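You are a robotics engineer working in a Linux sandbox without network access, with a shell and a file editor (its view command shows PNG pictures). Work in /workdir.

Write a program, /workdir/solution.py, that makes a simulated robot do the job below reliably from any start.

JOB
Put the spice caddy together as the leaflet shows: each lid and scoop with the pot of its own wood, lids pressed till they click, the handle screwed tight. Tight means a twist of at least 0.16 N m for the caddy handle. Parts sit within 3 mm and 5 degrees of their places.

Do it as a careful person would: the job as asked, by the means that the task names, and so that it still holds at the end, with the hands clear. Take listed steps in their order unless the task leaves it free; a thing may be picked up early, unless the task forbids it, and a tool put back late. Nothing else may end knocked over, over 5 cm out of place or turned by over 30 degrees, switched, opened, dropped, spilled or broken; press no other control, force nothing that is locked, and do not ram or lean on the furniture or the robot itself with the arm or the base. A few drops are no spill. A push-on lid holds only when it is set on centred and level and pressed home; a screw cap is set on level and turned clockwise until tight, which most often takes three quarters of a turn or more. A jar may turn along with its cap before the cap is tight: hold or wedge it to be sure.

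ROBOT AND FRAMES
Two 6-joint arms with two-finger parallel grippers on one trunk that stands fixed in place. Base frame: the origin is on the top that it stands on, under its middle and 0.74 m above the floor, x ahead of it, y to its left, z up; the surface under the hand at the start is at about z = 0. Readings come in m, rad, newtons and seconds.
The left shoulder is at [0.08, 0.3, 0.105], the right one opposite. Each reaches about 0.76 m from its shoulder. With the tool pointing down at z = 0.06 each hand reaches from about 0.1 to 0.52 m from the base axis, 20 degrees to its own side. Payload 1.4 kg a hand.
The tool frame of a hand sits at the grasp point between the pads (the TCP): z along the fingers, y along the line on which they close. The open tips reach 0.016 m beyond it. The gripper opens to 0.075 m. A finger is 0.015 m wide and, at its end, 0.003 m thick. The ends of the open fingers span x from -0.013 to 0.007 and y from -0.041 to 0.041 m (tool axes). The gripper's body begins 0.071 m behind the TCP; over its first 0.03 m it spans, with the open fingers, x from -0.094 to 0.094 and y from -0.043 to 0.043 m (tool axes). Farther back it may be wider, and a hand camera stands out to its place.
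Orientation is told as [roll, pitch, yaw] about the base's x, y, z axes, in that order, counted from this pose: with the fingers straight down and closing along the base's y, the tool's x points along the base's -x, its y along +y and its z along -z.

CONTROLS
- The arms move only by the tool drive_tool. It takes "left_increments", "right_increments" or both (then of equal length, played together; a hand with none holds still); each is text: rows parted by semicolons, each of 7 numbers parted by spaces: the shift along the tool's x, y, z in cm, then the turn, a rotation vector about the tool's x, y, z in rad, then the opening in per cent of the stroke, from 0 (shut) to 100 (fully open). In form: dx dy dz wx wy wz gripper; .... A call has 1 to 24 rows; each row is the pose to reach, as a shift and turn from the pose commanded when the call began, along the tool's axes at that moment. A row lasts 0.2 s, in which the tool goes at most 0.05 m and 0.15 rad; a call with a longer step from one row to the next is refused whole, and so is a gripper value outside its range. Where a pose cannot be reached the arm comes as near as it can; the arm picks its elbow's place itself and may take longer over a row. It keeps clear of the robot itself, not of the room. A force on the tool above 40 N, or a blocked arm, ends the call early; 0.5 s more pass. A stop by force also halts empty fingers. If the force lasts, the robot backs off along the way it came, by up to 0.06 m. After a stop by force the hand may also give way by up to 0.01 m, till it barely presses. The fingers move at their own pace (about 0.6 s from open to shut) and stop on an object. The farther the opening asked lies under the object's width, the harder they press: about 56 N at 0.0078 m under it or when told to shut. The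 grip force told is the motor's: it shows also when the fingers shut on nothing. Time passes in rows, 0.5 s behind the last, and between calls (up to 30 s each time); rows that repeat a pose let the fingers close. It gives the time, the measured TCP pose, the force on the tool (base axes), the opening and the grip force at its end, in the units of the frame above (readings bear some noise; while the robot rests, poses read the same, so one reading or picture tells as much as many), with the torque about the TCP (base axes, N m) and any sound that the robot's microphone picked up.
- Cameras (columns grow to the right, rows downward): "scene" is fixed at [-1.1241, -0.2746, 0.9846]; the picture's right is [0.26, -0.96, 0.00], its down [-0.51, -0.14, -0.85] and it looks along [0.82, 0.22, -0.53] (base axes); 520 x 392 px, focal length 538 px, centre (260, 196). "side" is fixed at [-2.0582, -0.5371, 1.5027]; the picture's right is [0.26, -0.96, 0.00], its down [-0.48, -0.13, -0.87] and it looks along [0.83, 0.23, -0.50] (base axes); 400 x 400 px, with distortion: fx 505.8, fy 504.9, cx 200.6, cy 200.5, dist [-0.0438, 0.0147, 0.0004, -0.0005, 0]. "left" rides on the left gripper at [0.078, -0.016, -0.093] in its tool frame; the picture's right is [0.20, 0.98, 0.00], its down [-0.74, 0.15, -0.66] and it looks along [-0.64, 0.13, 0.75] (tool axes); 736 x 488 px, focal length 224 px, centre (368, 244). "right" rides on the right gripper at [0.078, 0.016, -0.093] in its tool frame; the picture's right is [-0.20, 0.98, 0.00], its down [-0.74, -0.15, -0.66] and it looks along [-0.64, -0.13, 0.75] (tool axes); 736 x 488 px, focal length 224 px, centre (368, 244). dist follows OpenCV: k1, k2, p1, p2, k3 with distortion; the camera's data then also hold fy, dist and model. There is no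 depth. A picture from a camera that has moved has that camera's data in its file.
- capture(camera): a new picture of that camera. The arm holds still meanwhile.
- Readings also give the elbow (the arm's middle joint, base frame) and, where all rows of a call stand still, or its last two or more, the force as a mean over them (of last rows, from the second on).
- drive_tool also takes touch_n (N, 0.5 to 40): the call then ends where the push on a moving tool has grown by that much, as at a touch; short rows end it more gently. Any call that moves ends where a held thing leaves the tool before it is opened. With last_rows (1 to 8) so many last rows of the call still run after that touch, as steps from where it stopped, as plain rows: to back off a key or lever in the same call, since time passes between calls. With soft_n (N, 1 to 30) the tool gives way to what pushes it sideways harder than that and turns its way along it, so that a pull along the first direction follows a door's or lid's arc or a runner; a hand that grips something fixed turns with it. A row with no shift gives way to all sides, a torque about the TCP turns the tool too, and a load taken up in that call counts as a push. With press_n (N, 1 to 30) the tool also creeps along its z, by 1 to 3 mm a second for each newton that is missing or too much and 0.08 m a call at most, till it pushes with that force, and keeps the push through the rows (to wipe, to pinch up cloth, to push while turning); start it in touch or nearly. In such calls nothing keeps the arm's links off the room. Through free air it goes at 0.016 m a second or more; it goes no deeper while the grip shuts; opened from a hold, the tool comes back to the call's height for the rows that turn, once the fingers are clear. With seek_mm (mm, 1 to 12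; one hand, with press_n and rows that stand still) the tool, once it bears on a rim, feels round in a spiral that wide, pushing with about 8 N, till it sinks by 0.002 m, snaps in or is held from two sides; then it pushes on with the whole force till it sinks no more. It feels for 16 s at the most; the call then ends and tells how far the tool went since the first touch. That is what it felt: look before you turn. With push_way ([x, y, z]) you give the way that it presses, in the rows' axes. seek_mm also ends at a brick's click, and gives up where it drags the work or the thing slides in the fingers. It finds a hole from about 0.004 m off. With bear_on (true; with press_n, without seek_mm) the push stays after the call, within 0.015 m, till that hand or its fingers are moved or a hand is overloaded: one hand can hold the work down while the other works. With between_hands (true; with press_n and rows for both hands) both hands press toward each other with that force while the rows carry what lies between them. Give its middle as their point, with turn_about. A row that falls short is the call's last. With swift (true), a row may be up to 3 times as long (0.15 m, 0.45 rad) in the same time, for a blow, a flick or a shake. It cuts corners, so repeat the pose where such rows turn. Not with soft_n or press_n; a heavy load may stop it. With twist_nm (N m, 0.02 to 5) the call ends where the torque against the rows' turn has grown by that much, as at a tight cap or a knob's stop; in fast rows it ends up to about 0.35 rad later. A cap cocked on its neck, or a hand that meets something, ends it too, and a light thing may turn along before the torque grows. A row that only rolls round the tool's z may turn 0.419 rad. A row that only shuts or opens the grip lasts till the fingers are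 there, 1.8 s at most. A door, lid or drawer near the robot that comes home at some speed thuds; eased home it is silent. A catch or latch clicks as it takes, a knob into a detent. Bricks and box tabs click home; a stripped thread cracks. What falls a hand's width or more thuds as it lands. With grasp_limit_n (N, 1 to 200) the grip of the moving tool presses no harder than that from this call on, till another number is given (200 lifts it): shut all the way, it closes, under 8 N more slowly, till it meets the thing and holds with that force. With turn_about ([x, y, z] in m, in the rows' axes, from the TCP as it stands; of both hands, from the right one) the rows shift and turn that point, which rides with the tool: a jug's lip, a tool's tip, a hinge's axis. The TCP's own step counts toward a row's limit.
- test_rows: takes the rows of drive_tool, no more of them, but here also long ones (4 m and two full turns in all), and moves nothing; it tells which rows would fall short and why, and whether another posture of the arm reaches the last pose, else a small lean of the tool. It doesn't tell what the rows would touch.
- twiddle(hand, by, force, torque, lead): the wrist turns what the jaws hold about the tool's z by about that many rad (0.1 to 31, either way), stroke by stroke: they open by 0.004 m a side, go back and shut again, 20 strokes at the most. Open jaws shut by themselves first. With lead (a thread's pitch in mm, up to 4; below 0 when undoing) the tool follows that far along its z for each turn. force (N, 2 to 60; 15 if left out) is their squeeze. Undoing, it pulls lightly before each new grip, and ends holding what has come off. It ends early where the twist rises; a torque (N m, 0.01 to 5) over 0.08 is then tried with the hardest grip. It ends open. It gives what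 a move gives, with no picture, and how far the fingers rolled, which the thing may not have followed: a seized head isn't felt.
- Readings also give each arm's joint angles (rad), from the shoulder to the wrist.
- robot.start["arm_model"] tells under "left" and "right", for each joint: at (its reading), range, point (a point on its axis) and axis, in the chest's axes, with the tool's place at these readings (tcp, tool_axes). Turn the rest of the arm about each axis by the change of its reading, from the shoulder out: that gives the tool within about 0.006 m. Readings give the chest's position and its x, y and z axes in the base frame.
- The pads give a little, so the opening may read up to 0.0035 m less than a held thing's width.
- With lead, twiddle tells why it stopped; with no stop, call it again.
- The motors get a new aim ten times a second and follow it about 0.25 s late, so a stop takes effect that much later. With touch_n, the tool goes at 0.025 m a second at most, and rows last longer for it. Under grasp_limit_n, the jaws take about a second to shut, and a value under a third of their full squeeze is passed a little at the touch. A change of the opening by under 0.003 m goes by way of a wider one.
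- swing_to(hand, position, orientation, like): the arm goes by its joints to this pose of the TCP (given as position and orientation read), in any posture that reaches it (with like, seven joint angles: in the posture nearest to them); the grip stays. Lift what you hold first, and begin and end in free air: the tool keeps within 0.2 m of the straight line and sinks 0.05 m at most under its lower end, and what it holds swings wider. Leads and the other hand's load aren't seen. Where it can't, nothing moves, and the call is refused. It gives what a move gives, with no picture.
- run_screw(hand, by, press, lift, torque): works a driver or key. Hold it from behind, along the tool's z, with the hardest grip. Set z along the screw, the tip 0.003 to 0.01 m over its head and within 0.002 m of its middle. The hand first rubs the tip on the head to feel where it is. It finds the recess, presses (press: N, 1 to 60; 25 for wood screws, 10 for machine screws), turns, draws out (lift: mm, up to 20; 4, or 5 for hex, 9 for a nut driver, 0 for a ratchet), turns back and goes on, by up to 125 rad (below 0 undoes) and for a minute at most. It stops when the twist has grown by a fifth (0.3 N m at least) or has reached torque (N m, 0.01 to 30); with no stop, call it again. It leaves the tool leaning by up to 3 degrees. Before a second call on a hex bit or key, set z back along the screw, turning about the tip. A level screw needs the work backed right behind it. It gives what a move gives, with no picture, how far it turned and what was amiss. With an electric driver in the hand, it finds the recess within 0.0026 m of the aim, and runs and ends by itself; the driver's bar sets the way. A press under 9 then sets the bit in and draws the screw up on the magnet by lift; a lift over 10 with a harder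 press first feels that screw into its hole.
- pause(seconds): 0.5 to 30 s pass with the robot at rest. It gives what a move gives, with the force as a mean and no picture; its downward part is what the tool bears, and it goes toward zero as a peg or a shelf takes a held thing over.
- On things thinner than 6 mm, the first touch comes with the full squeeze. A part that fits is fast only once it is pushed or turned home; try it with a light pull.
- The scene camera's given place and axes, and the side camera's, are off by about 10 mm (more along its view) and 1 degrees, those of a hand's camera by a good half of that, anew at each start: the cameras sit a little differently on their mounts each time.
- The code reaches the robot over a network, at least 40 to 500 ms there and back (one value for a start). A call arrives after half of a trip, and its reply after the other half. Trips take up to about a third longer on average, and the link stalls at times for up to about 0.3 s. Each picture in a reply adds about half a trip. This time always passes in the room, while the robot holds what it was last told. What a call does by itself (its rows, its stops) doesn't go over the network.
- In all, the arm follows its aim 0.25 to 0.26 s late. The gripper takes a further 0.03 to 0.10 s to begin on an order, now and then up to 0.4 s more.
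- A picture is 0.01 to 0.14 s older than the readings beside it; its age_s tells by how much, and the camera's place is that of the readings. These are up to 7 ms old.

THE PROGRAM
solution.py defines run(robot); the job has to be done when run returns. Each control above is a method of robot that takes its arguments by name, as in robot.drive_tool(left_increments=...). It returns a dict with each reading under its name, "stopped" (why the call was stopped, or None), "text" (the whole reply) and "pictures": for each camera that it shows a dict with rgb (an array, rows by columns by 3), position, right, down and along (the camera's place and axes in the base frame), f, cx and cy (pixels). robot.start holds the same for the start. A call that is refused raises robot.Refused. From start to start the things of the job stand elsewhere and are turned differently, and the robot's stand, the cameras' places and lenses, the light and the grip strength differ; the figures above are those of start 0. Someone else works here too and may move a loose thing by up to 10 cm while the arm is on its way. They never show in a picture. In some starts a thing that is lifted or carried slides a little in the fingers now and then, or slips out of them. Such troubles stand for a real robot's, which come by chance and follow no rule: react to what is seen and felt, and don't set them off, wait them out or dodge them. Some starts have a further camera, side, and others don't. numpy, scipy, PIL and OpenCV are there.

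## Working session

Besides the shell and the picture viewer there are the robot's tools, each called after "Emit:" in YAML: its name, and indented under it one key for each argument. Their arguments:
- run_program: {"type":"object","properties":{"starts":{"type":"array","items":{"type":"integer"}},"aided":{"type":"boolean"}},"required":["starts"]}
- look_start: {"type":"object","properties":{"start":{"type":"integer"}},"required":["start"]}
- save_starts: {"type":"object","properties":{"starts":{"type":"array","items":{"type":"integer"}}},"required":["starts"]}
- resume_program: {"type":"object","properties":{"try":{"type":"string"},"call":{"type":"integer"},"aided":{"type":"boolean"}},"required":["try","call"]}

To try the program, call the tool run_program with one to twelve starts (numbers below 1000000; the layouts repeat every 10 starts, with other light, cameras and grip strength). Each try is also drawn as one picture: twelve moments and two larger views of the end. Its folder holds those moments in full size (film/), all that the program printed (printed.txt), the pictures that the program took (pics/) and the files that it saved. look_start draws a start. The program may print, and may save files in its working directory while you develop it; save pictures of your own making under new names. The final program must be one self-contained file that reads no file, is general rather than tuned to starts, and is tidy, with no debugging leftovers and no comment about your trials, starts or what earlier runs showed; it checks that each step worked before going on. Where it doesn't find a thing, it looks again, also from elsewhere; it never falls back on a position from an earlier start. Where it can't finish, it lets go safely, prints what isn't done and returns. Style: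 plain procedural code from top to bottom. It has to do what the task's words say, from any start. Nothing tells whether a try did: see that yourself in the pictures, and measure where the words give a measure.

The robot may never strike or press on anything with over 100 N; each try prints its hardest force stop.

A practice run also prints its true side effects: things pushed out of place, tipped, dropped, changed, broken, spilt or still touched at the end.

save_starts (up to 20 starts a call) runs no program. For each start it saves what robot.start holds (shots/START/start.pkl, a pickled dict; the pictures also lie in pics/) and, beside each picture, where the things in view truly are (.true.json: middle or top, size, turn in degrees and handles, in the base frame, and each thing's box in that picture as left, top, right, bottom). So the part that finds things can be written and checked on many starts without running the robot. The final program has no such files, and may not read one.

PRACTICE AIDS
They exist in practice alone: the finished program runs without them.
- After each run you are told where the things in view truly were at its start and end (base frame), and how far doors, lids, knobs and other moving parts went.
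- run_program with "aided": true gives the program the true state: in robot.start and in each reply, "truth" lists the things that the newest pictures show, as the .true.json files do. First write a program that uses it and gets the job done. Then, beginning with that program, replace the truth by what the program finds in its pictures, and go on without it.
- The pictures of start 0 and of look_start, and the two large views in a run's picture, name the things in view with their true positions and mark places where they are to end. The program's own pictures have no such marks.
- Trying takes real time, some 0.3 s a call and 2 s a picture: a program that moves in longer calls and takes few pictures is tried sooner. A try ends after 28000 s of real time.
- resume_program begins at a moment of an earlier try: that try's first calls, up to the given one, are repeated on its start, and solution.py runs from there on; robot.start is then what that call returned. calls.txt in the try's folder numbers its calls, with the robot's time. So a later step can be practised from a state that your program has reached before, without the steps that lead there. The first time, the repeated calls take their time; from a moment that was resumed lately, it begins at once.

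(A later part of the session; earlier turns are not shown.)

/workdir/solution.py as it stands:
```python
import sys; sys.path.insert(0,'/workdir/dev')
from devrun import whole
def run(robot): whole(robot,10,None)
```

```bash
cd /workdir; cat src/80_grasp* src/90_job*
```

```text
# ---------------------------------------------------------------- choosing how to hold a part

PAD = np.array([-1, 0, 8]) * MM
HOVER = 45 * MM
PICK_SPARE, PLACE_SPARE = 20 * MM, 8 * MM


def grasp(point, spin, pitch, floor, width, cost=0.0):
    """The tool's pose in a part's frame with the pads at a point, their tips above a floor; in mm and degrees."""
    pitch = pitch * DEG
    height = max(point[2], floor + 7.5 * np.cos(pitch) + max(6.8 * np.sin(pitch), -4 * np.sin(pitch)))
    return {"pose": shift(point[0] * MM, point[1] * MM, height * MM) @ facing(spin * DEG, pitch) @ shift(*-PAD),
            "width": width * MM, "cost": cost}


def grasps_of(name):
    kind, pitches = SHAPES[name]["kind"], (-40, -30, -20, -10, 0, 10, 20, 30, 38, 46, 52, 57)
    if kind == "handle":
        return [grasp((0, 0, 95), 0, pitch, 0, 32) for pitch in pitches + (62, 68)]
    if kind == "pot":
        return [grasp((0, 0, height), 0, pitch, 0, 2 * WOODS[name.split()[0]][0], cost)
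                for height, cost in ((33, 0.0), (42, 0.5)) for pitch in pitches]
    if kind == "lid":
        return [grasp((0, 0, 24), 0, pitch, 16, 18.4) for pitch in pitches]
    holds = ((-9.5, 180, 4, 15, 0.0), (19.5, 0, 7, 30, 0.5), (19.5, 180, 7, 30, 0.5), (-26, 0, 3.5, 18, 1.2), (-26, 180, 3.5, 18, 1.2))
    return [grasp((x, 0, 0), spin, pitch, floor, width, cost) for x, spin, floor, width, cost in holds for pitch in pitches[:-1]]


def drawn_up(tool, rise):
    """The tool raised, and drawn back a little the way that its fingers point."""
    return shift(-0.6 * rise * tool[..., 0, 2], -0.6 * rise * tool[..., 1, 2], rise) @ tool


def stance_gaps(job, hand, name, joints, opening, width):
    """The gaps that the arm keeps on its way to each stance: to all things, and from its fingertips to what they reach down to."""
    tools, arm = true_tool(job, hand, joints), link_balls(hand, joints[0])
    tips = hand_balls(hand, opening)[:, 2] > -5 * MM
    body, open_tips = (carried(tools, hand_balls(hand, opening)[which]) for which in (~tips, tips))
    gaps = [room(job, body), body[..., 2] - body[..., 3], room(job, open_tips, [name, "board", "rest"]),
            between(body, robot_balls(other_hand(hand), PARKED[other_hand(hand)])),
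            room(job, arm)[None], between(arm, TRUNK_BALLS)[None] - 5 * MM]
    low = np.concatenate([open_tips[0], carried(tools[0], hand_balls(hand, width)[tips])], axis=-2)
    below = np.minimum(room(job, low, [name]), low[..., 2] - low[..., 3])
    return np.min([gap.min(axis=(0, 2)) for gap in gaps], axis=0), below.min(axis=-1)


def stance_costs(job, hand, name, tools, width, picking):
    """What speaks against having the tool at each of these poses, with the part between its fingers."""
    costs, opening = np.full(len(tools), np.inf), min(STROKE, width + (PICK_SPARE if picking else PLACE_SPARE))
    way = [(drawn_up if picking else raised)(tools, rise) for rise in (0, HOVER / 2, HOVER)]
    joints = joints_to_reach(job, hand, np.array(way))
    play = leeway(joints).min(axis=0)
    good = play > 0.03
    if good.any():
        joints, play, tools = joints[:, good], play[good], tools[good]
        gap, below = stance_gaps(job, hand, name, joints, opening, width)
        sight_line = np.c_[np.linspace(job.mounts[hand][:3, 3], PAD, 8)[:-2], np.full(6, 0.0)]
        view = room(job, carried(tools, sight_line), [name]).min(axis=-1)
        slant = np.arccos(np.clip(-tools[:, 2, 2], -1, 1))
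        costs[good] = (np.where(gap < -2 * MM, np.inf, 3 * ramp(gap, 12 * MM, 2 * MM) ** 2) + 2 * ramp(play, 0.25, 0.06) ** 2
                       + 15 * ramp(gap, 2 * MM, -2 * MM) + 15 * ramp(play, 0.06, 0.03) + 16 * ramp(below, 3 * MM, -7 * MM)
                       + 2 * ramp(view, 20 * MM, 0) + (slant / 0.6) ** 2 + (tools[:, 2, 0] > 0) * slant
                       + 0.2 * (joints[0, :, 5] / 1.5) ** 2 + (joints[0, :, 4] - np.pi / 2) ** 2)
    return costs


def stances(job, hand, name, pose, grasps, picking):
    """For each grasp of a part at a pose: the best pose of the tool, and what speaks against it.

    A round part may be taken from any side. A scoop may be put down leaning a little, and then settles.
    """
    leans = np.array([0] if picking else [0, -7, 7, -13, 13]) * DEG
    variants = turn("z", np.arange(24) * 15 * DEG) if SHAPES[name]["round"] else turn("x", leans)
    tools = pose @ variants @ np.array([grasp["pose"] for grasp in grasps])[:, None]
    costs, widths = np.zeros(tools.shape[:2]), np.array([grasp["width"] for grasp in grasps])
    for width in set(widths):
        chosen = tools[widths == width]
        costs[widths == width] = stance_costs(job, hand, name, chosen.reshape(-1, 4, 4), width, picking).reshape(chosen.shape[:2])
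    costs += (np.arccos(variants[:, 2, 2]) / (10 * DEG)) ** 2
    return tools[np.arange(len(grasps)), costs.argmin(axis=1)], costs.min(axis=1)


def pose_costs(job, name, pose, picking):
    """What speaks against each hand and grasp at a part's pose."""
    return np.array([stances(job, hand, name, pose, grasps_of(name), picking)[1] for hand in SIDES])


def free_spots(job, name, near):
    """Poses near a point at which a part could be put down on the open table."""
    inland = cv2.erode(job.table.astype(np.uint8), np.ones((29, 29))) > 0
    points = CELLS[::8, ::8][(inland & (cv2.blur(job.bare.astype(np.float32), (15, 15)) > 0.6))[::8, ::8]]
    balls = np.c_[points, np.full(len(points), 0.01), np.full(len(points), 0.03)]
    good = (room(job, balls, [name]) > 0.03) & (between(balls, robot_balls("right", PARKED["right"])) > 0.03)
    good &= np.abs(norm(points - arm_base("left")[:2], axis=1) - 0.35) < 0.17
    points = points[good][np.argsort(norm(points[good] - near[:2], axis=1))][:40:2]
    return [shift(*point) @ pose for point in points for pose in resting_poses(name)[::3]]


def plan_move(job, name, goal):
    """The hand and the grasp for a part, and the spot on the way to its goal where it is put down, if any."""
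    extra = np.array([grasp["cost"] for grasp in grasps_of(name)])
    here, there = pose_costs(job, name, job.poses[name], True), 2 * pose_costs(job, name, goal, False)
    for side, index in job.tried:  # what has just failed is less likely to be chosen again
        here[side] += 0.5 + 1.5 * (np.arange(len(extra)) == index)
    plans = [((here + there + extra).min(), here + there + extra, None)]
    if plans[0][0] > 4 + 6 * job.detours.count(name) + here.min() + there.min():
        for spot in free_spots(job, name, job.poses[name][:3, 3]):
            halfway = pose_costs(job, name, spot, True) + extra
            plans.append((3 + 6 * job.detours.count(name) + (here + halfway).min() + (halfway + there).min(), here + halfway, spot))
    cost, costs, pose = min(plans, key=lambda plan: plan[0])
    if not np.isfinite(cost):
        raise Setback(f"no hand can take the {name} to its place")
    hand, index = np.unravel_index(np.argmin(costs), costs.shape)
    job.tried.append((hand, index))
    note("plan", name, list(SIDES)[hand], index, "direct" if pose is None else pose[:2, 3] * 100, round(plans[0][0], 1), round(cost, 1), round(here.min(), 1), round(there.min(), 1))
    return list(SIDES)[hand], grasps_of(name)[index], pose


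# ---------------------------------------------------------------- picking up and putting down

# How far a part is let into its place, or over it.
ENTRY = {"handle": 14 * MM, "pot": 8 * MM, "lid": 6.5 * MM, "scoop": 12 * MM}
HELD_DOUBT = np.diag(np.square([3 * MM, 0.7 * MM, 3 * MM, 2 * DEG, 6 * DEG, 2 * DEG]))


def look_at(job, name, view):
    """Finds a thing that may have been moved in a picture, and learns from all that it shows; gives what it has seen."""
    signs = sorted([name] + (job.fitted if name == "board" else []), key=lambda sign: -showing(job, view, sign))
    for across in (1.5 * MM, 10 * MM):
        loosen(job, name, on_table(across, across / 0.12))
        for sign in signs[:3]:
            if sight(job, view, sign):
                return [sign] + check_things(job, view, sign)
    forget(job, name)
    job.tried.clear()
    raise Setback(f"the {name} is not where it was")


def held_pose(job, hand):
    return true_tool(job, hand) @ job.held[hand]["pose"]


def lose_held(job, hand):
    """Notes that the part has left the fingers about here."""
    pose = shift(*held_pose(job, hand)[:2, 3])
    job.lost[job.held.pop(hand)["name"]] = pose


def lift(job, hand, tool):
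    """Raises the tool to a pose, unless it turns out to drag the caddy along."""
    start, line = job.joints[hand], straight(job, hand, tool, 8 * MM)
    follow(job, hand, line[:3])
    note("lift", job.reply[hand + "_mean force"])
    if job.reply[hand + "_mean force"][2] < -5.5:
        follow(job, hand, [line[0], start], touching=True)
        set_fingers(job, hand, job.reply[hand + "_opening"] + (PLACE_SPARE if hand in job.held else -3 * MM))
        if hand in job.held:
            lose_held(job, hand)
        raise Setback(f"the {hand} hand is caught")
    if len(line) > 3:
        follow(job, hand, line[3:])


def open_fingers(job, hand, opening):
    """Opens the fingers; where something is in their way, a little higher up."""
    for _ in range(4):
        relax(job, hand)
        set_fingers(job, hand, opening)
        if job.reply[hand + "_opening"] > job.openings[hand] - 2.5 * MM:
            return
        set_fingers(job, hand, job.reply[hand + "_opening"] - 1 * MM)
        follow(job, hand, straight(job, hand, raised(true_tool(job, hand), 3 * MM)))
    raise Setback(f"the {hand} fingers do not open")


def close_fingers(job, hand, name, width):
    set_fingers(job, hand, 0)
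    note("gripped", name, job.reply[hand + "_opening"], width, job.reply[hand + "_finger_force"])
    if not -5 * MM < job.reply[hand + "_opening"] - width < 4 * MM:
        open_fingers(job, hand, width + PICK_SPARE)
        raise Setback(f"the fingers did not close on the {name} as they should")


def grip(job, hand, name, grasp, spot):
    """Closes the fingers on a part that is bound for a spot on the table, or else for its place."""
    park(job, other_hand(hand))
    tool = stances(job, hand, name, job.poses[name], [grasp], True)[0][0]
    hold = inv(job.poses[name]) @ tool
    job.openings[hand] = min(STROKE, grasp["width"] + PICK_SPARE)
    travel(job, hand, joints_to_reach(job, hand, drawn_up(tool, HOVER)))
    for rises in ((30, 18), (8, 0)):
        look_at(job, "board" if name in job.fitted else name, take_view(job, hand))
        for rise in rises:
            nudge(job, hand, drawn_up(job.poses[name] @ hold, rise * MM), PAD)
    for _ in range(2):
        if norm((true_tool(job, hand) - job.poses[name] @ hold)[:3, 3]) > 2 * MM:
            nudge(job, hand, job.poses[name] @ hold, PAD)
    note("at grasp", to_vector(inv(job.poses[name] @ hold) @ true_tool(job, hand)) / [MM, MM, MM, DEG, DEG, DEG])
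    close_fingers(job, hand, name, grasp["width"])
    pose = inv(true_tool(job, hand)) @ job.poses.pop(name)
    job.lost.pop(name, None)
    job.held[hand] = {"name": name, "pose": shift(y=-apply(pose @ hold, PAD)[1]) @ pose, "spot": spot,
                      "setbacks": 0, "seated": name in job.fitted}
    job.fitted = [part for part in job.fitted if part != name]


def measure_held(job, view, afresh=False):
    """Finds how the part lies in the fingers. It is taken to lie as before unless the picture clearly says otherwise."""
    hand = view["hand"]
    held = job.held[hand]
    form, guess, others = SHAPES[held["name"]], inv(job.mounts[hand]) @ held["pose"], in_the_way(job, view, held["name"])
    lever = adjoint(inv(held["pose"]) @ shift(*PAD))
    spread = lever @ HELD_DOUBT @ lever.T
    seen = fit(view, form, guess, spread / 100, others, (2, 2))
    note("   held tight", round(seen["support"], 2), round(seen["count"]), to_vector(inv(guess) @ seen["pose"]) / [MM, MM, MM, DEG, DEG, DEG])
    if afresh or seen["support"] < 0.8:
        moved = fit_widely(view, form, guess, spread, others)
        note("   held wide", round(moved["support"], 2), round(moved["count"]), to_vector(inv(guess) @ moved["pose"]) / [MM, MM, MM, DEG, DEG, DEG])
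        if moved["support"] > seen["support"] + (0 if afresh else 0.2):
            seen = moved
    if seen["support"] < 0.5:
        raise Setback(f"the {held['name']} is not to be seen in the fingers")
    held["pose"] = job.mounts[hand] @ seen["pose"]


def ease_to(job, hand, pose, touching=False):
    """Eases the held part toward a pose."""
    held = job.held[hand]["pose"]
    nudge(job, hand, pose @ inv(held), held[:3, 3], touching)


def stance_with_load(job, hand, pose):
    """The best pose of the tool for having the held part at a pose, and what speaks against it."""
    held = job.held[hand]
    grasp = {"pose": inv(held["pose"]), "width": job.reply[hand + "_opening"]}
    return [result[0] for result in stances(job, hand, held["name"], pose, [grasp], False)]


def carry(job, hand, pose, rise):
    """Carries the held part to above a pose; gives that pose, turned as it suits the arm if the part is round."""
    held = job.held[hand]
    tool, cost = stance_with_load(job, hand, pose)
    if not np.isfinite(cost):
        held["setbacks"] += 2
        raise Setback(f"the {held['name']} cannot be put down as it is held")
    travel(job, hand, joints_to_reach(job, hand, raised(tool, rise)))
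    return tool @ held["pose"]


def place_of(job, name):
    """The pose in which a part belongs: a lid on its pot, anything else on the board."""
    if SHAPES[name]["kind"] != "lid":
        return job.poses["board"] @ PLACES[name]
    pot = name.replace("lid", "pot")
    return shift(*(job.poses[pot] @ inv(PLACES[pot]) @ PLACES[name])[:3, 3])


def line_up(job, hand, name):
    """Brings the held part to just above its place; gives its pose in that place."""
    entry = ENTRY[SHAPES[name]["kind"]]
    spin = inv(place_of(job, name)) @ carry(job, hand, place_of(job, name), entry + 25 * MM)
    for rises in ((18, 12), (7, 3), (10, 6, 3), (10, 6, 3)):
        view = take_view(job, hand)
        look_at(job, "board", view)
        measure_held(job, view)
        seat = place_of(job, name) @ spin
        for rise in rises:
            ease_to(job, hand, raised(seat, entry + rise * MM))
        miss = to_vector(inv(seat) @ held_pose(job, hand))
        note("line up", miss / [MM, MM, MM, DEG, DEG, DEG])
        if rises[-1] == 3 and norm(miss[:2]) < 1.2 * MM:
            break
    return seat


def lower(job, hand, seat, depth):
    """Lowers the held part onto its seat, aiming a little deeper; gives how far above the seat it has come to rest."""
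    follow(job, hand, straight(job, hand, raised(seat, -depth) @ inv(job.held[hand]["pose"]), 4 * MM), touching=True)
    miss = to_vector(inv(seat) @ held_pose(job, hand))
    note("lowered", miss / [MM, MM, MM, DEG, DEG, DEG])
    return miss[2]


def let_go(job, hand, pose, on=None):
    """Stops pressing, opens the fingers a little, and rises clear of the part without brushing it."""
    tool = true_tool(job, hand)
    way = UP - tool[2, 1] * tool[:3, 1]
    open_fingers(job, hand, job.reply[hand + "_opening"] + PLACE_SPARE)
    name = job.held.pop(hand)["name"]
    believe(job, name, pose, doubt(1.5 * MM, 1.5 * MM, 2 * DEG, 3 * DEG), on)
    job.fitted += [name] if on else []
    job.tried.clear()
    lift(job, hand, shift(*HOVER * way) @ tool)


def handy_spot(job, hand):
    """A free spot nearby where the held part can be put down as it is held."""
    spots = free_spots(job, job.held[hand]["name"], held_pose(job, hand)[:3, 3])
    if not spots:
        raise Setback("there is no free spot on the table")
    return min(spots, key=lambda spot: stance_with_load(job, hand, spot)[1])


def put_aside(job, hand, spot):
    """Stands the held part on the table."""
    seat = carry(job, hand, spot, 25 * MM)
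    view = take_view(job, hand)
    measure_held(job, view)
    check_things(job, view)
    if lower(job, hand, seat, 4 * MM) > 12 * MM:
        job.bare[norm(CELLS - spot[:2, 3], axis=-1) < 0.05] = False
        job.held[hand]["spot"] = handy_spot(job, hand)
        raise Setback("something is in the way on the table")
    job.detours.append(job.held[hand]["name"])
    let_go(job, hand, shift(*(held_pose(job, hand) - seat)[:2, 3]) @ spot)
```

```bash
cd /workdir; cat src/95_run*; cat dev/build.py dev/wrap.sh dev/devrun.py dev/core.py dev/ed.py
```

```text
# ---------------------------------------------------------------- putting the caddy together

TIGHT = 0.27      # N m beyond the twist that the loose handle takes
THREAD = 1.25 * MM
MOST_SETBACKS = 10


def press_lid(job, hand, seat):
    """Presses the lid straight down, ever harder, until it clicks."""
    point = job.held[hand]["pose"][:3, 3]
    for force in (6, 10, 14, 18, 23, 28):
        follow(job, hand, [bearing_down(job, hand, job.joints[hand], point, force)], 3, True)
        note("press", force, job.reply[hand + "_mean force"], job.heard[-1])
        if "snap" in " ".join(job.heard):
            return
    raise Setback("the lid did not click")


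def stroke_range(job, hand, seat, hold):
    """The angles about the stud between which the arm can carry its hold on the handle."""
    angles = np.arange(-12, 13) * 10 * DEG
    blocked = ~np.isfinite(stance_costs(job, hand, "handle", seat @ turn("z", angles) @ hold, 32 * MM, False))
    return (max([-2.2, *angles[blocked & (angles < 0)]]) + 10 * DEG, min([2.2, *angles[blocked & (angles > 0)]]) - 10 * DEG)


def screw_handle(job, hand, seat):
    """Turns the handle down its stud, stroke by stroke, until it is tight."""
    hold = inv(job.held[hand]["pose"])
    height = (inv(seat) @ held_pose(job, hand))[2, 3]
    last, first = stroke_range(job, hand, seat, hold)
    note("strokes", last / DEG, first / DEG, height / MM)
    if first - last < 20 * DEG:
        raise Setback("there is no room to turn the handle")
    angle, turned, tightened, twists, gain = 0.0, 0.0, 0.0, [0.05], 0.0
    job.held[hand]["seated"] = True

    def way(start, end):
        angles = np.linspace(start, end, 2 + int(abs(end - start) / 0.12))[1:]
        sunk = min(THREAD * turned / 2 / np.pi, max(height, 0))
        return joints_to_reach(job, hand, raised(seat, height - sunk) @ turn("z", angles) @ hold)

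    while gain < TIGHT:
        if turned > 7 * 2 * np.pi or tightened > 35 * DEG:
            raise Setback("the handle does not get tight")
        if angle < last + 2 * DEG:
            open_fingers(job, hand, 46 * MM)
            follow(job, hand, way(angle, first))
            close_fingers(job, hand, "handle", 32 * MM)
            angle = first
        step = min(np.clip(TIGHT + 0.05 - gain, 3 * DEG, 20 * DEG), angle - last)
        force = 4 if gain < 0.08 else 10
        follow(job, hand, [bearing_down(job, hand, joints, PAD, force) for joints in way(angle, angle - step)], 0, True)
        angle, turned = angle - step, turned + step
        twists.append(job.reply[hand + "_torque"][2])
        gain = twists[-1] - np.median(twists)
        tightened += step * (gain > 0.15)
        note("turned", round(turned / DEG), twists[-1], (inv(seat) @ held_pose(job, hand))[:3, 3] / MM)


FASTENINGS = {"handle": screw_handle, "lid": press_lid}


def misplacement(job, name):
    """How far a part is from its place, as a share of what is allowed."""
    miss = inv(job.poses["board"] @ PLACES[name]) @ job.poses[name]
    angle = tilt_of(miss) if SHAPES[name]["round"] else norm(to_vector(miss)[3:])
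    note("placed", name, to_vector(miss) / [MM, MM, MM, DEG, DEG, DEG])
    return max(norm(miss[:3, 3]) / (3 * MM), angle / (5 * DEG))


def check_fitted(job, name, seen):
    """Checks that a part sits in its place; while what has been seen leaves that in doubt, looks at it from elsewhere."""
    for distance in (0.2, 0.17, 0.24):
        if name not in seen or misplacement(job, name) > 0.85:
            loosen(job, name, doubt(1.5 * MM, 1.5 * MM, 2 * DEG, 3 * DEG))
            seen += look_at(job, "board", look_down_on(job, job.poses[name][:3, 3], distance))
    if name in seen and misplacement(job, name) <= 1:
        job.unsure.discard(name)
    elif name in job.fast:  # pulling on it would take the caddy or the pot along
        job.unsure.add(name)
    else:
        job.fitted.remove(name)
        raise Setback(f"the {name} does not sit in its place")


def put_in(job, hand, name):
    """Lowers the held part into its place; gives its pose there."""
    kind = SHAPES[name]["kind"]
    seat = line_up(job, hand, name)
    job.heard.clear()
    gap = lower(job, hand, seat, {"handle": -2, "lid": 0}.get(kind, 3) * MM)
    if gap > {"handle": 9, "pot": 4.5, "lid": 5, "scoop": 6}[kind] * MM:
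        raise Setback(f"the {name} did not go into its place")
    return seat


def fit_part(job, hand, name):
    """Puts the held part into its place, makes it fast, and checks it."""
    held = job.held[hand]
    if held["seated"]:
        seat = raised(held_pose(job, hand), (place_of(job, name) - held_pose(job, hand))[2, 3])
    else:
        seat = put_in(job, hand, name)
    if SHAPES[name]["kind"] in FASTENINGS:
        FASTENINGS[SHAPES[name]["kind"]](job, hand, seat)
        job.fast.append(name)
    held["seated"] = True
    let_go(job, hand, place_of(job, name), "board")
    check_fitted(job, name, look_at(job, "board", take_view(job, hand)))


def undone(job):
    """The parts that are not yet in their places and fast, in the leaflet's order."""
    return [name for name in PLACES if name not in (job.fast if SHAPES[name]["kind"] in FASTENINGS else job.fitted)]


def advance(job, name):
    """Brings a part into its place, or to where it can be taken there from."""
    for needed in ["board"] + [name] * (not job.held):
        if needed not in job.poses:
            search(job, needed)
    if not job.held:
        hand, grasp, spot = plan_move(job, name, place_of(job, name))
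        grip(job, hand, name, grasp, spot)
        if not job.held[hand]["seated"]:
            lift(job, hand, drawn_up(true_tool(job, hand), HOVER))
            measure_held(job, take_view(job, hand), True)
    [(hand, held)] = job.held.items()
    if held["name"] != name or held["setbacks"] > 3:
        put_aside(job, hand, handy_spot(job, hand))
    elif held["spot"] is not None:
        put_aside(job, hand, held["spot"])
    else:
        fit_part(job, hand, name)


def check_caddy(job):
    """Looks the whole caddy over once more. The pots are hidden by their lids, which are fast on them."""
    if "board" not in job.poses:
        search(job, "board")
    for name in job.fitted:
        loosen(job, name, doubt(0.7 * MM, 0.7 * MM, 1 * DEG, 2 * DEG))
    seen = look_at(job, "board", look_down_on(job, job.poses["board"][:3, 3], 0.27))
    for name in PLACES:
        if SHAPES[name]["kind"] != "pot":
            check_fitted(job, name, seen)


def recover(job):
    """After a setback: notes a part that has left the fingers, leaves one that is seated, and lifts the hands clear."""
    for hand, held in list(job.held.items()):
        held["setbacks"] += 1
        relax(job, hand)
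        if held["seated"]:
            let_go(job, hand, place_of(job, held["name"]), "board")
        elif job.reply[hand + "_opening"] < 4 * MM:
            lose_held(job, hand)
    for hand in SIDES:
        height = 0.16 if "board" in job.poses else 0.2
        tools = raised(true_tool(job, hand), np.arange(0.01, height - true_tool(job, hand)[2, 3], 0.01))
        tools = tools[np.cumprod(leeway(joints_to_reach(job, hand, tools)) > 0.03) > 0]
        if len(tools):
            lift(job, hand, tools[-1])


def assemble(job):
    """Fits part after part and checks the whole; a step that has too many setbacks ends the work."""
    setbacks, upset = [], False
    while True:
        step = (undone(job) + ["whole caddy"])[0]
        if setbacks.count(step) + job.detours.count(step) > MOST_SETBACKS:
            raise Setback(f"too much has gone wrong with the {step}")
        note("STEP", step)
        try:
            if upset:
                recover(job)
            elif undone(job):
                advance(job, step)
            else:
                return check_caddy(job)
            upset = False
        except Setback as setback:
            print(f"Trying again: {setback}.")
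            note("SETBACK", setback)
            setbacks.append(step)
            upset = True


def set_down_here(job, hand):
    """Lowers the held part until it rests on whatever is under it, and lets go."""
    drop = held_pose(job, hand)[2, 3]
    drive(job, hand, straight(job, hand, raised(true_tool(job, hand), -drop), 5 * MM), True, touch_n=10)
    let_go(job, hand, held_pose(job, hand))


def finish(job):
    """Puts down whatever is still held, and draws both hands clear."""
    for attempt in range(4):
        try:
            if attempt or job.held:
                recover(job)
            for hand in list(job.held):
                if attempt < 2:
                    put_aside(job, hand, handy_spot(job, hand))
                else:
                    set_down_here(job, hand)
            for hand in SIDES:
                park(job, hand)
            return
        except Setback as setback:
            print(f"While finishing, {setback}.")


def run(robot):
    job = new_job(robot)
    try:
        take_stock(job, get_ready(job))
        assemble(job)
    except Setback as setback:
        print(f"Giving up: {setback}.")
    finish(job)
    if undone(job):
        print(f"Not done: {', '.join(undone(job))}.")
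    if job.unsure:
        print(f"Made fast, but not seen to sit right: {', '.join(sorted(job.unsure))}.")
    if not undone(job) and not job.unsure:
        print("The caddy is put together.")
"python build.py [out] : concatenate src into one file, without the note(...) lines"
import glob,re,sys,ast
s=open('/workdir/src/00_head.txt').read()
for f in sorted(glob.glob('/workdir/src/[0-9]*.py')):
    s+=''.join(l for l in open(f) if not re.match(r'\s*note\(',l))
assert 'note(' not in s; ast.parse(s)
open(sys.argv[1] if len(sys.argv)>1 else '/workdir/solution.py','w').write(s); print(len(s.splitlines()),'lines')
#!/bin/bash
# wrap.sh [most] [run call] : make solution.py the dev wrapper
ck=None; [ -n "$2" ] && ck="('$2',$3)"
printf "import sys; sys.path.insert(0,'/workdir/dev')\nfrom devrun import whole\ndef run(robot): whole(robot,${1:-8},$ck)\n" > /workdir/solution.py
"dev helpers: logging, checkpoints"
import core
from core import *
from rec import Rec
import pickle,os,traceback,gzip,time
def start(robot,ck=None):
    robot=Rec(robot); f=open('notes.txt','w'); box=[]
    def note(*a):
        if a[0] in('VIEW','STEP') and box: checkpoint(box[0])
        if a[0]=='VIEW': return
        with np.printoptions(precision=1):
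            f.write('%d %s\n'%(robot.n+robot.n0,' '.join(str(round(x,4) if isinstance(x,float) else x) for x in a))); f.flush()
    core.note=note; robot.n0=0
    if ck:
        job=pickle.load(gzip.open(glob.glob(f'/workdir/runs/{ck[0]}*')[0]+f'/ck{ck[1]}.pkl.gz','rb')); robot.n0=ck[1]; job.robot=robot
        for k,v in vars(new_job(type('R',(),{'start':job.reply}))).items(): hasattr(job,k) or setattr(job,k,v)
    else: job=new_job(robot)
    open('n0.txt','w').write(str(robot.n0)); box.append(job)
    return job
def checkpoint(job,tag=''):
    r,p=job.robot,job.reply; job.robot=None; job.reply={k:v for k,v in p.items() if k!='pictures'}
    with gzip.open(f'ck{r.n+r.n0}.pkl.gz','wb',compresslevel=1) as f: pickle.dump(job,f)
    job.robot,job.reply=r,p
    if tag: core.note('CHECKPOINT',tag)
def say(*a): core.note(*a)
def told(job): return job.reply['text'].split('chest axes')[1][60:].replace('\n','|')
def truth(job,*names): 
    t=job.robot.truth; return str([(t[n]['centre'],t[n]['yaw'],t[n]['tilt']) for n in names if n in t])
def whole(robot,most=4,ck=None):
    core.MOST_SETBACKS=most; t0=time.time(); job=start(robot,ck); real=core.new_job; core.new_job=lambda r:job
    if ck: assemble(job); finish(job)
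    else: core.run(robot)
    say('END',round(time.time()-t0),round(time.process_time()))
import glob
NOTES=[]
def note(*a): NOTES.append(' '.join(str(x) for x in a))
for _f in sorted(glob.glob('/workdir/src/[0-9]*.py')): exec(compile(open(_f).read(),_f,'exec'))
np.set_printoptions(precision=4,suppress=True,linewidth=170,legacy='1.25')
def sub(f,a,b):
    f='/workdir/src/'+[x for x in __import__('os').listdir('/workdir/src') if x.startswith(str(f))][0]
    s=open(f).read(); assert a in s,(f,a); open(f,'w').write(s.replace(a,b))
def cut(f,a,b,new=''):
    f='/workdir/src/'+[x for x in __import__('os').listdir('/workdir/src') if x.startswith(str(f))][0]
    s=open(f).read(); i=s.index(a); j=s.index(b,i) if b else len(s); open(f,'w').write(s[:i]+new+s[j:])
```

```bash
cd /workdir/dev; cat mkfb.py fb.py fb1.py fb2.py sb.py; cat drops.py; cat check.py
```

```text
"bench cases for finding: (tag, job, view, names, truth)"
from replay import *
import lzma
cases=[]
def pack(v): return {**{k:x for k,x in v.items() if k not in('tints','fingers')},'rgb':cv2.imencode('.png',v['rgb'].astype(np.uint8))[1]}
for d in sorted(glob.glob('/workdir/runs/02[468]_*')):
    run=os.path.basename(d); N=open(d+'/notes.txt').read().splitlines(); L=load(run,False); Ts=[]; T={}
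    for n,kw,r in L:
        T={**T,**{NAMES[t['name']]:t for t in r.get('truth') or [] if t['name'] in NAMES}}; Ts.append(T)
    if run[:3]=='026': picks=[(int(l.split()[0]),[' '.join(l.split()[2:])]) for l in N if ' SHOT ' in l]
    elif run[-3:]=='106': continue
    else:
        n=max(i for i,x in enumerate(L) if x[0]=='capture'); picks=[(n,[w+' scoop' for w in WOODS])]
    for n,names in picks:
        job=load_ck(run,n); p=L[n][2]['pictures']; h=list(p)[0]; v=make_view(job,h,{**p[h],'rgb':cv2.imdecode(p[h]['rgb'],1)}); del job.shapes
        job.fitted=[x for x in job.fitted if x not in names]
        for x in names: job.poses.pop(x,None); job.lost.pop(x,None)
        cases.append((run[2]+run[9:]+':%d'%n,job,pack(v),names,Ts[n]))
pickle.dump(cases,gzip.open('fb.pkl.gz','wb',compresslevel=1)); print(len(cases))
from replay import *
import copy,time
CASES=pickle.load(gzip.open('/workdir/dev/fb.pkl.gz','rb'))
def case(i):
    tag,job,v,names,T=CASES[i]; job=copy.deepcopy(job)
    for k,x in vars(new_job(type('R',(),{'start':job.reply}))).items(): hasattr(job,k) or setattr(job,k,x)
    return tag,job,{**v,'rgb':cv2.imdecode(v['rgb'],1).astype(np.float32),'fingers':fingers_shape(min(job.reply[v['hand']+'_opening'],STROKE))},names,T
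"all trials of the finder on the bench cases"
from fb import *
R=[]
for i in range(len(CASES)):
    tag,job,v,names,T=case(i)
    if len(names)==1 and i<118 and i%2==0 and 'scoop' not in names[0]: continue
    TRIALS.clear(); t0=time.time(); find_parts(job,[v],names,9,True); R.append((i,tag,names,{n:T[n] for n in names},list(TRIALS),time.time()-t0))
pickle.dump(R,open('fb1.pkl','wb'))
from data import *
import pickle,sys
R=pickle.load(open('fb1.pkl','rb'))
def mid(n,P): c=corners_of(SHAPES[n]); return apply(P,(c.min(0)+c.max(0))/2)
def ok(n,P,t): return norm(mid(n,P)-t['centre'])<.018 and abs(tilt_of(P)/DEG-t['tilt'])<25 and ('scoop' not in n or abs((yaw_of(P)/DEG-t['yaw']+180)%360-180)<20 or t['tilt']>100)
f=lambda t:'-' if t is None else '%.2f s%.2f r%.2f i%.2f a%.2f v%.2f o%2.0f n%3.0f L%d'%(t[1],*[t[3][k] for k in 's r i a v o n lie'.split()])
if __name__=='__main__':
  for i,tag,names,T,tr,dt in R:
    for n in names:
        if sys.argv[1] not in n: continue
        c=[t for t in tr if t[0]==n and t[3]]; g=max([t for t in c if ok(n,t[2],T[n])],key=lambda t:(t[1],t[3]['s']),default=None); b=max([t for t in c if not ok(n,t[2],T[n])],key=lambda t:t[1],default=None)
        print(i,n[0],'%2.0f'%(T[n]['centre'][2]*1e3),T[n]['tilt'],'|',f(g),'|',f(b) if b and b[1]>.45 else '')
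"survey bench: python sb.py run_start ... ; redoes take_stock offline from the first pictures"
from replay import *
import time,core
def setup(run):
    N=open(folder(run)+'/notes.txt').read().splitlines(); n=int([l for l in N if 'STEP' in l][0].split()[0]); L=load(run,False)[:n+1]; T={}; views=[]
    dec=lambda p:{**p,'rgb':cv2.imdecode(p['rgb'],1)}
    job=new_job(type('R',(),{'start':L[0][2]}))
    for i,(name,kw,r) in enumerate(L):
        for t in r.get('truth') or []:
            if t['name'] in NAMES: T[NAMES[t['name']]]=t
        if 'left_opening' in r: job.reply=r
        for h,p in (r.get('pictures') or {}).items():
            if h in SIDES and name in('start','capture'): views.append(dict(make_view(job,h,dec(p)),call=i))
    for h in SIDES:
        own=[v for v in views if v['hand']==h]; measure_mount(job,h,own); measure_table_colour(job,h,own); job.joints[h]=own[-1]['joints']
    return job,views,T
def errs(job,T):
    o=[]
    for k in THINGS:
        if k not in job.poses: o.append(k+' MISSING'); continue
        if k not in T or k=='leaflet': continue
        e=apply(inv(job.poses[k]),T[k]['centre'])[:2]*1e3
        if norm(e)>20: o.append(f'{k} {e.round()}')
    return o
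def crop(job,v,name,pose=None,size=250):
    P=inv(camera_of(job,v))@job.poses[name] if pose is None else pose
    return edgeplot(v,SHAPES[name],P,in_the_way(job,v,name),size)
RUNS=[os.path.basename(d) for d in sorted(glob.glob('/workdir/runs/02[24]_*'))]
if __name__=='__main__':
    for run in [r for r in RUNS if len(sys.argv)<2 or r[-2:] in sys.argv[1:]]:
        t0=time.time(); job,views,T=setup(run); NOTES.clear(); take_stock(job,views)
        print(run[-2:],errs(job,T),[x for x in NOTES if 'weeded' in x],round(time.time()-t0),flush=True)
"dev: drop parts on purpose and take pictures of them"
from devrun import *
from data import NAMES
BACK={v:k for k,v in NAMES.items()}
def drops(robot,ck=None,names=None):
    job=start(robot,ck); rng=np.random.default_rng(int(abs(robot.start['pictures']['left']['rgb'].sum()))%1000 if not ck else ck[1])
    if not ck: take_stock(job,get_ready(job))
    for name in names or [n for n in list(PLACES)[::-1]]:
        if name not in job.poses: continue
        try:
            job.tried.clear(); c=pose_costs(job,name,job.poses[name],True); h,i=np.unravel_index(np.argmin(c),c.shape); hand=list(SIDES)[h]
            grip(job,hand,name,grasps_of(name)[i],None); lift(job,hand,drawn_up(true_tool(job,hand),HOVER))
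            for k in range(200):
                onb=rng.random()<(.7 if 'scoop' in name else .25)
                p=apply(job.poses['board'],[rng.uniform(-.1,.1),rng.uniform(-.07,.03),0]) if onb else np.r_[rng.uniform(.2,.45),rng.uniform(-.15,.4),0]
                b=np.arctan2(*(p-arm_base(hand))[1::-1]); tool=shift(p[0],p[1],rng.uniform(.07,.17))@facing(b+rng.uniform(-1,1),rng.uniform(0,.6)); q=joints_to_reach(job,hand,tool)
                if leeway(q)>.08 and clearance(job,hand,q[None],STROKE,job.held[hand]).min()>.02: break
            travel(job,hand,q); at=held_pose(job,hand)[:3,3]; set_fingers(job,hand,min(STROKE,job.reply[hand+'_opening']+.015)); lose_held(job,hand); job.robot.pause(seconds=2)
            recover(job); job.robot.capture(camera='scene'); T=job.robot.truth[BACK[name]]; job.lost[name]=shift(*T['centre'][:2])
            say('DROP',name,at*1e3,'->',T['centre'],T['yaw'],T['tilt'])
            if T['centre'][2]>-.01:
                for d in (.28,.2):
                    v=look_down_on(job,np.r_[(at[:2] if d>.25 else T['centre'][:2]),0],d); check_things(job,v); checkpoint(job); say('SHOT',name)
        except Setback as e:
            say('SETBACK',e)
            try: recover(job)
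            except Setback: pass
            if job.held: finish(job)
"python check.py run : true misplacements at the end of aided runs, and what moved when"
from data import *
import sys,os
Z={'handle':.076,'pot':.0365,'lid':.0713,'scoop':.0243}
for d in sorted(glob.glob(f'/workdir/runs/{sys.argv[1]}*')):
    T={}
    for n,kw,r in load(os.path.basename(d),False):
        for t in r.get('truth') or []:
            if t['name'] in NAMES: T[NAMES[t['name']]]=t
    out=[]
    if 'board' in T:
      B=tpose(T['board'])
      for n,P in PLACES.items():
        if n not in T: out.append(n+' unseen'); continue
        t=T[n]; e=np.r_[(np.array(t['centre'])-(B@P)[:3,3])[:2],t['centre'][2]-Z[SHAPES[n]['kind']]]*1000; a=(t['yaw']-T['board']['yaw']+180)%360-180 if 'scoop' in n else 0
        if norm(e)>2.2 or abs(a)>3 or t['tilt']>2: out.append(f'{n} {e.round()} yaw {a} tilt {t["tilt"]}')
    N=open(d+'/notes.txt').read().splitlines()
    print(os.path.basename(d),out or 'OK',N[-1][:60],'|','; '.join(x.replace('SETBACK ','')[:70] for x in N if 'SETBACK' in x))
```

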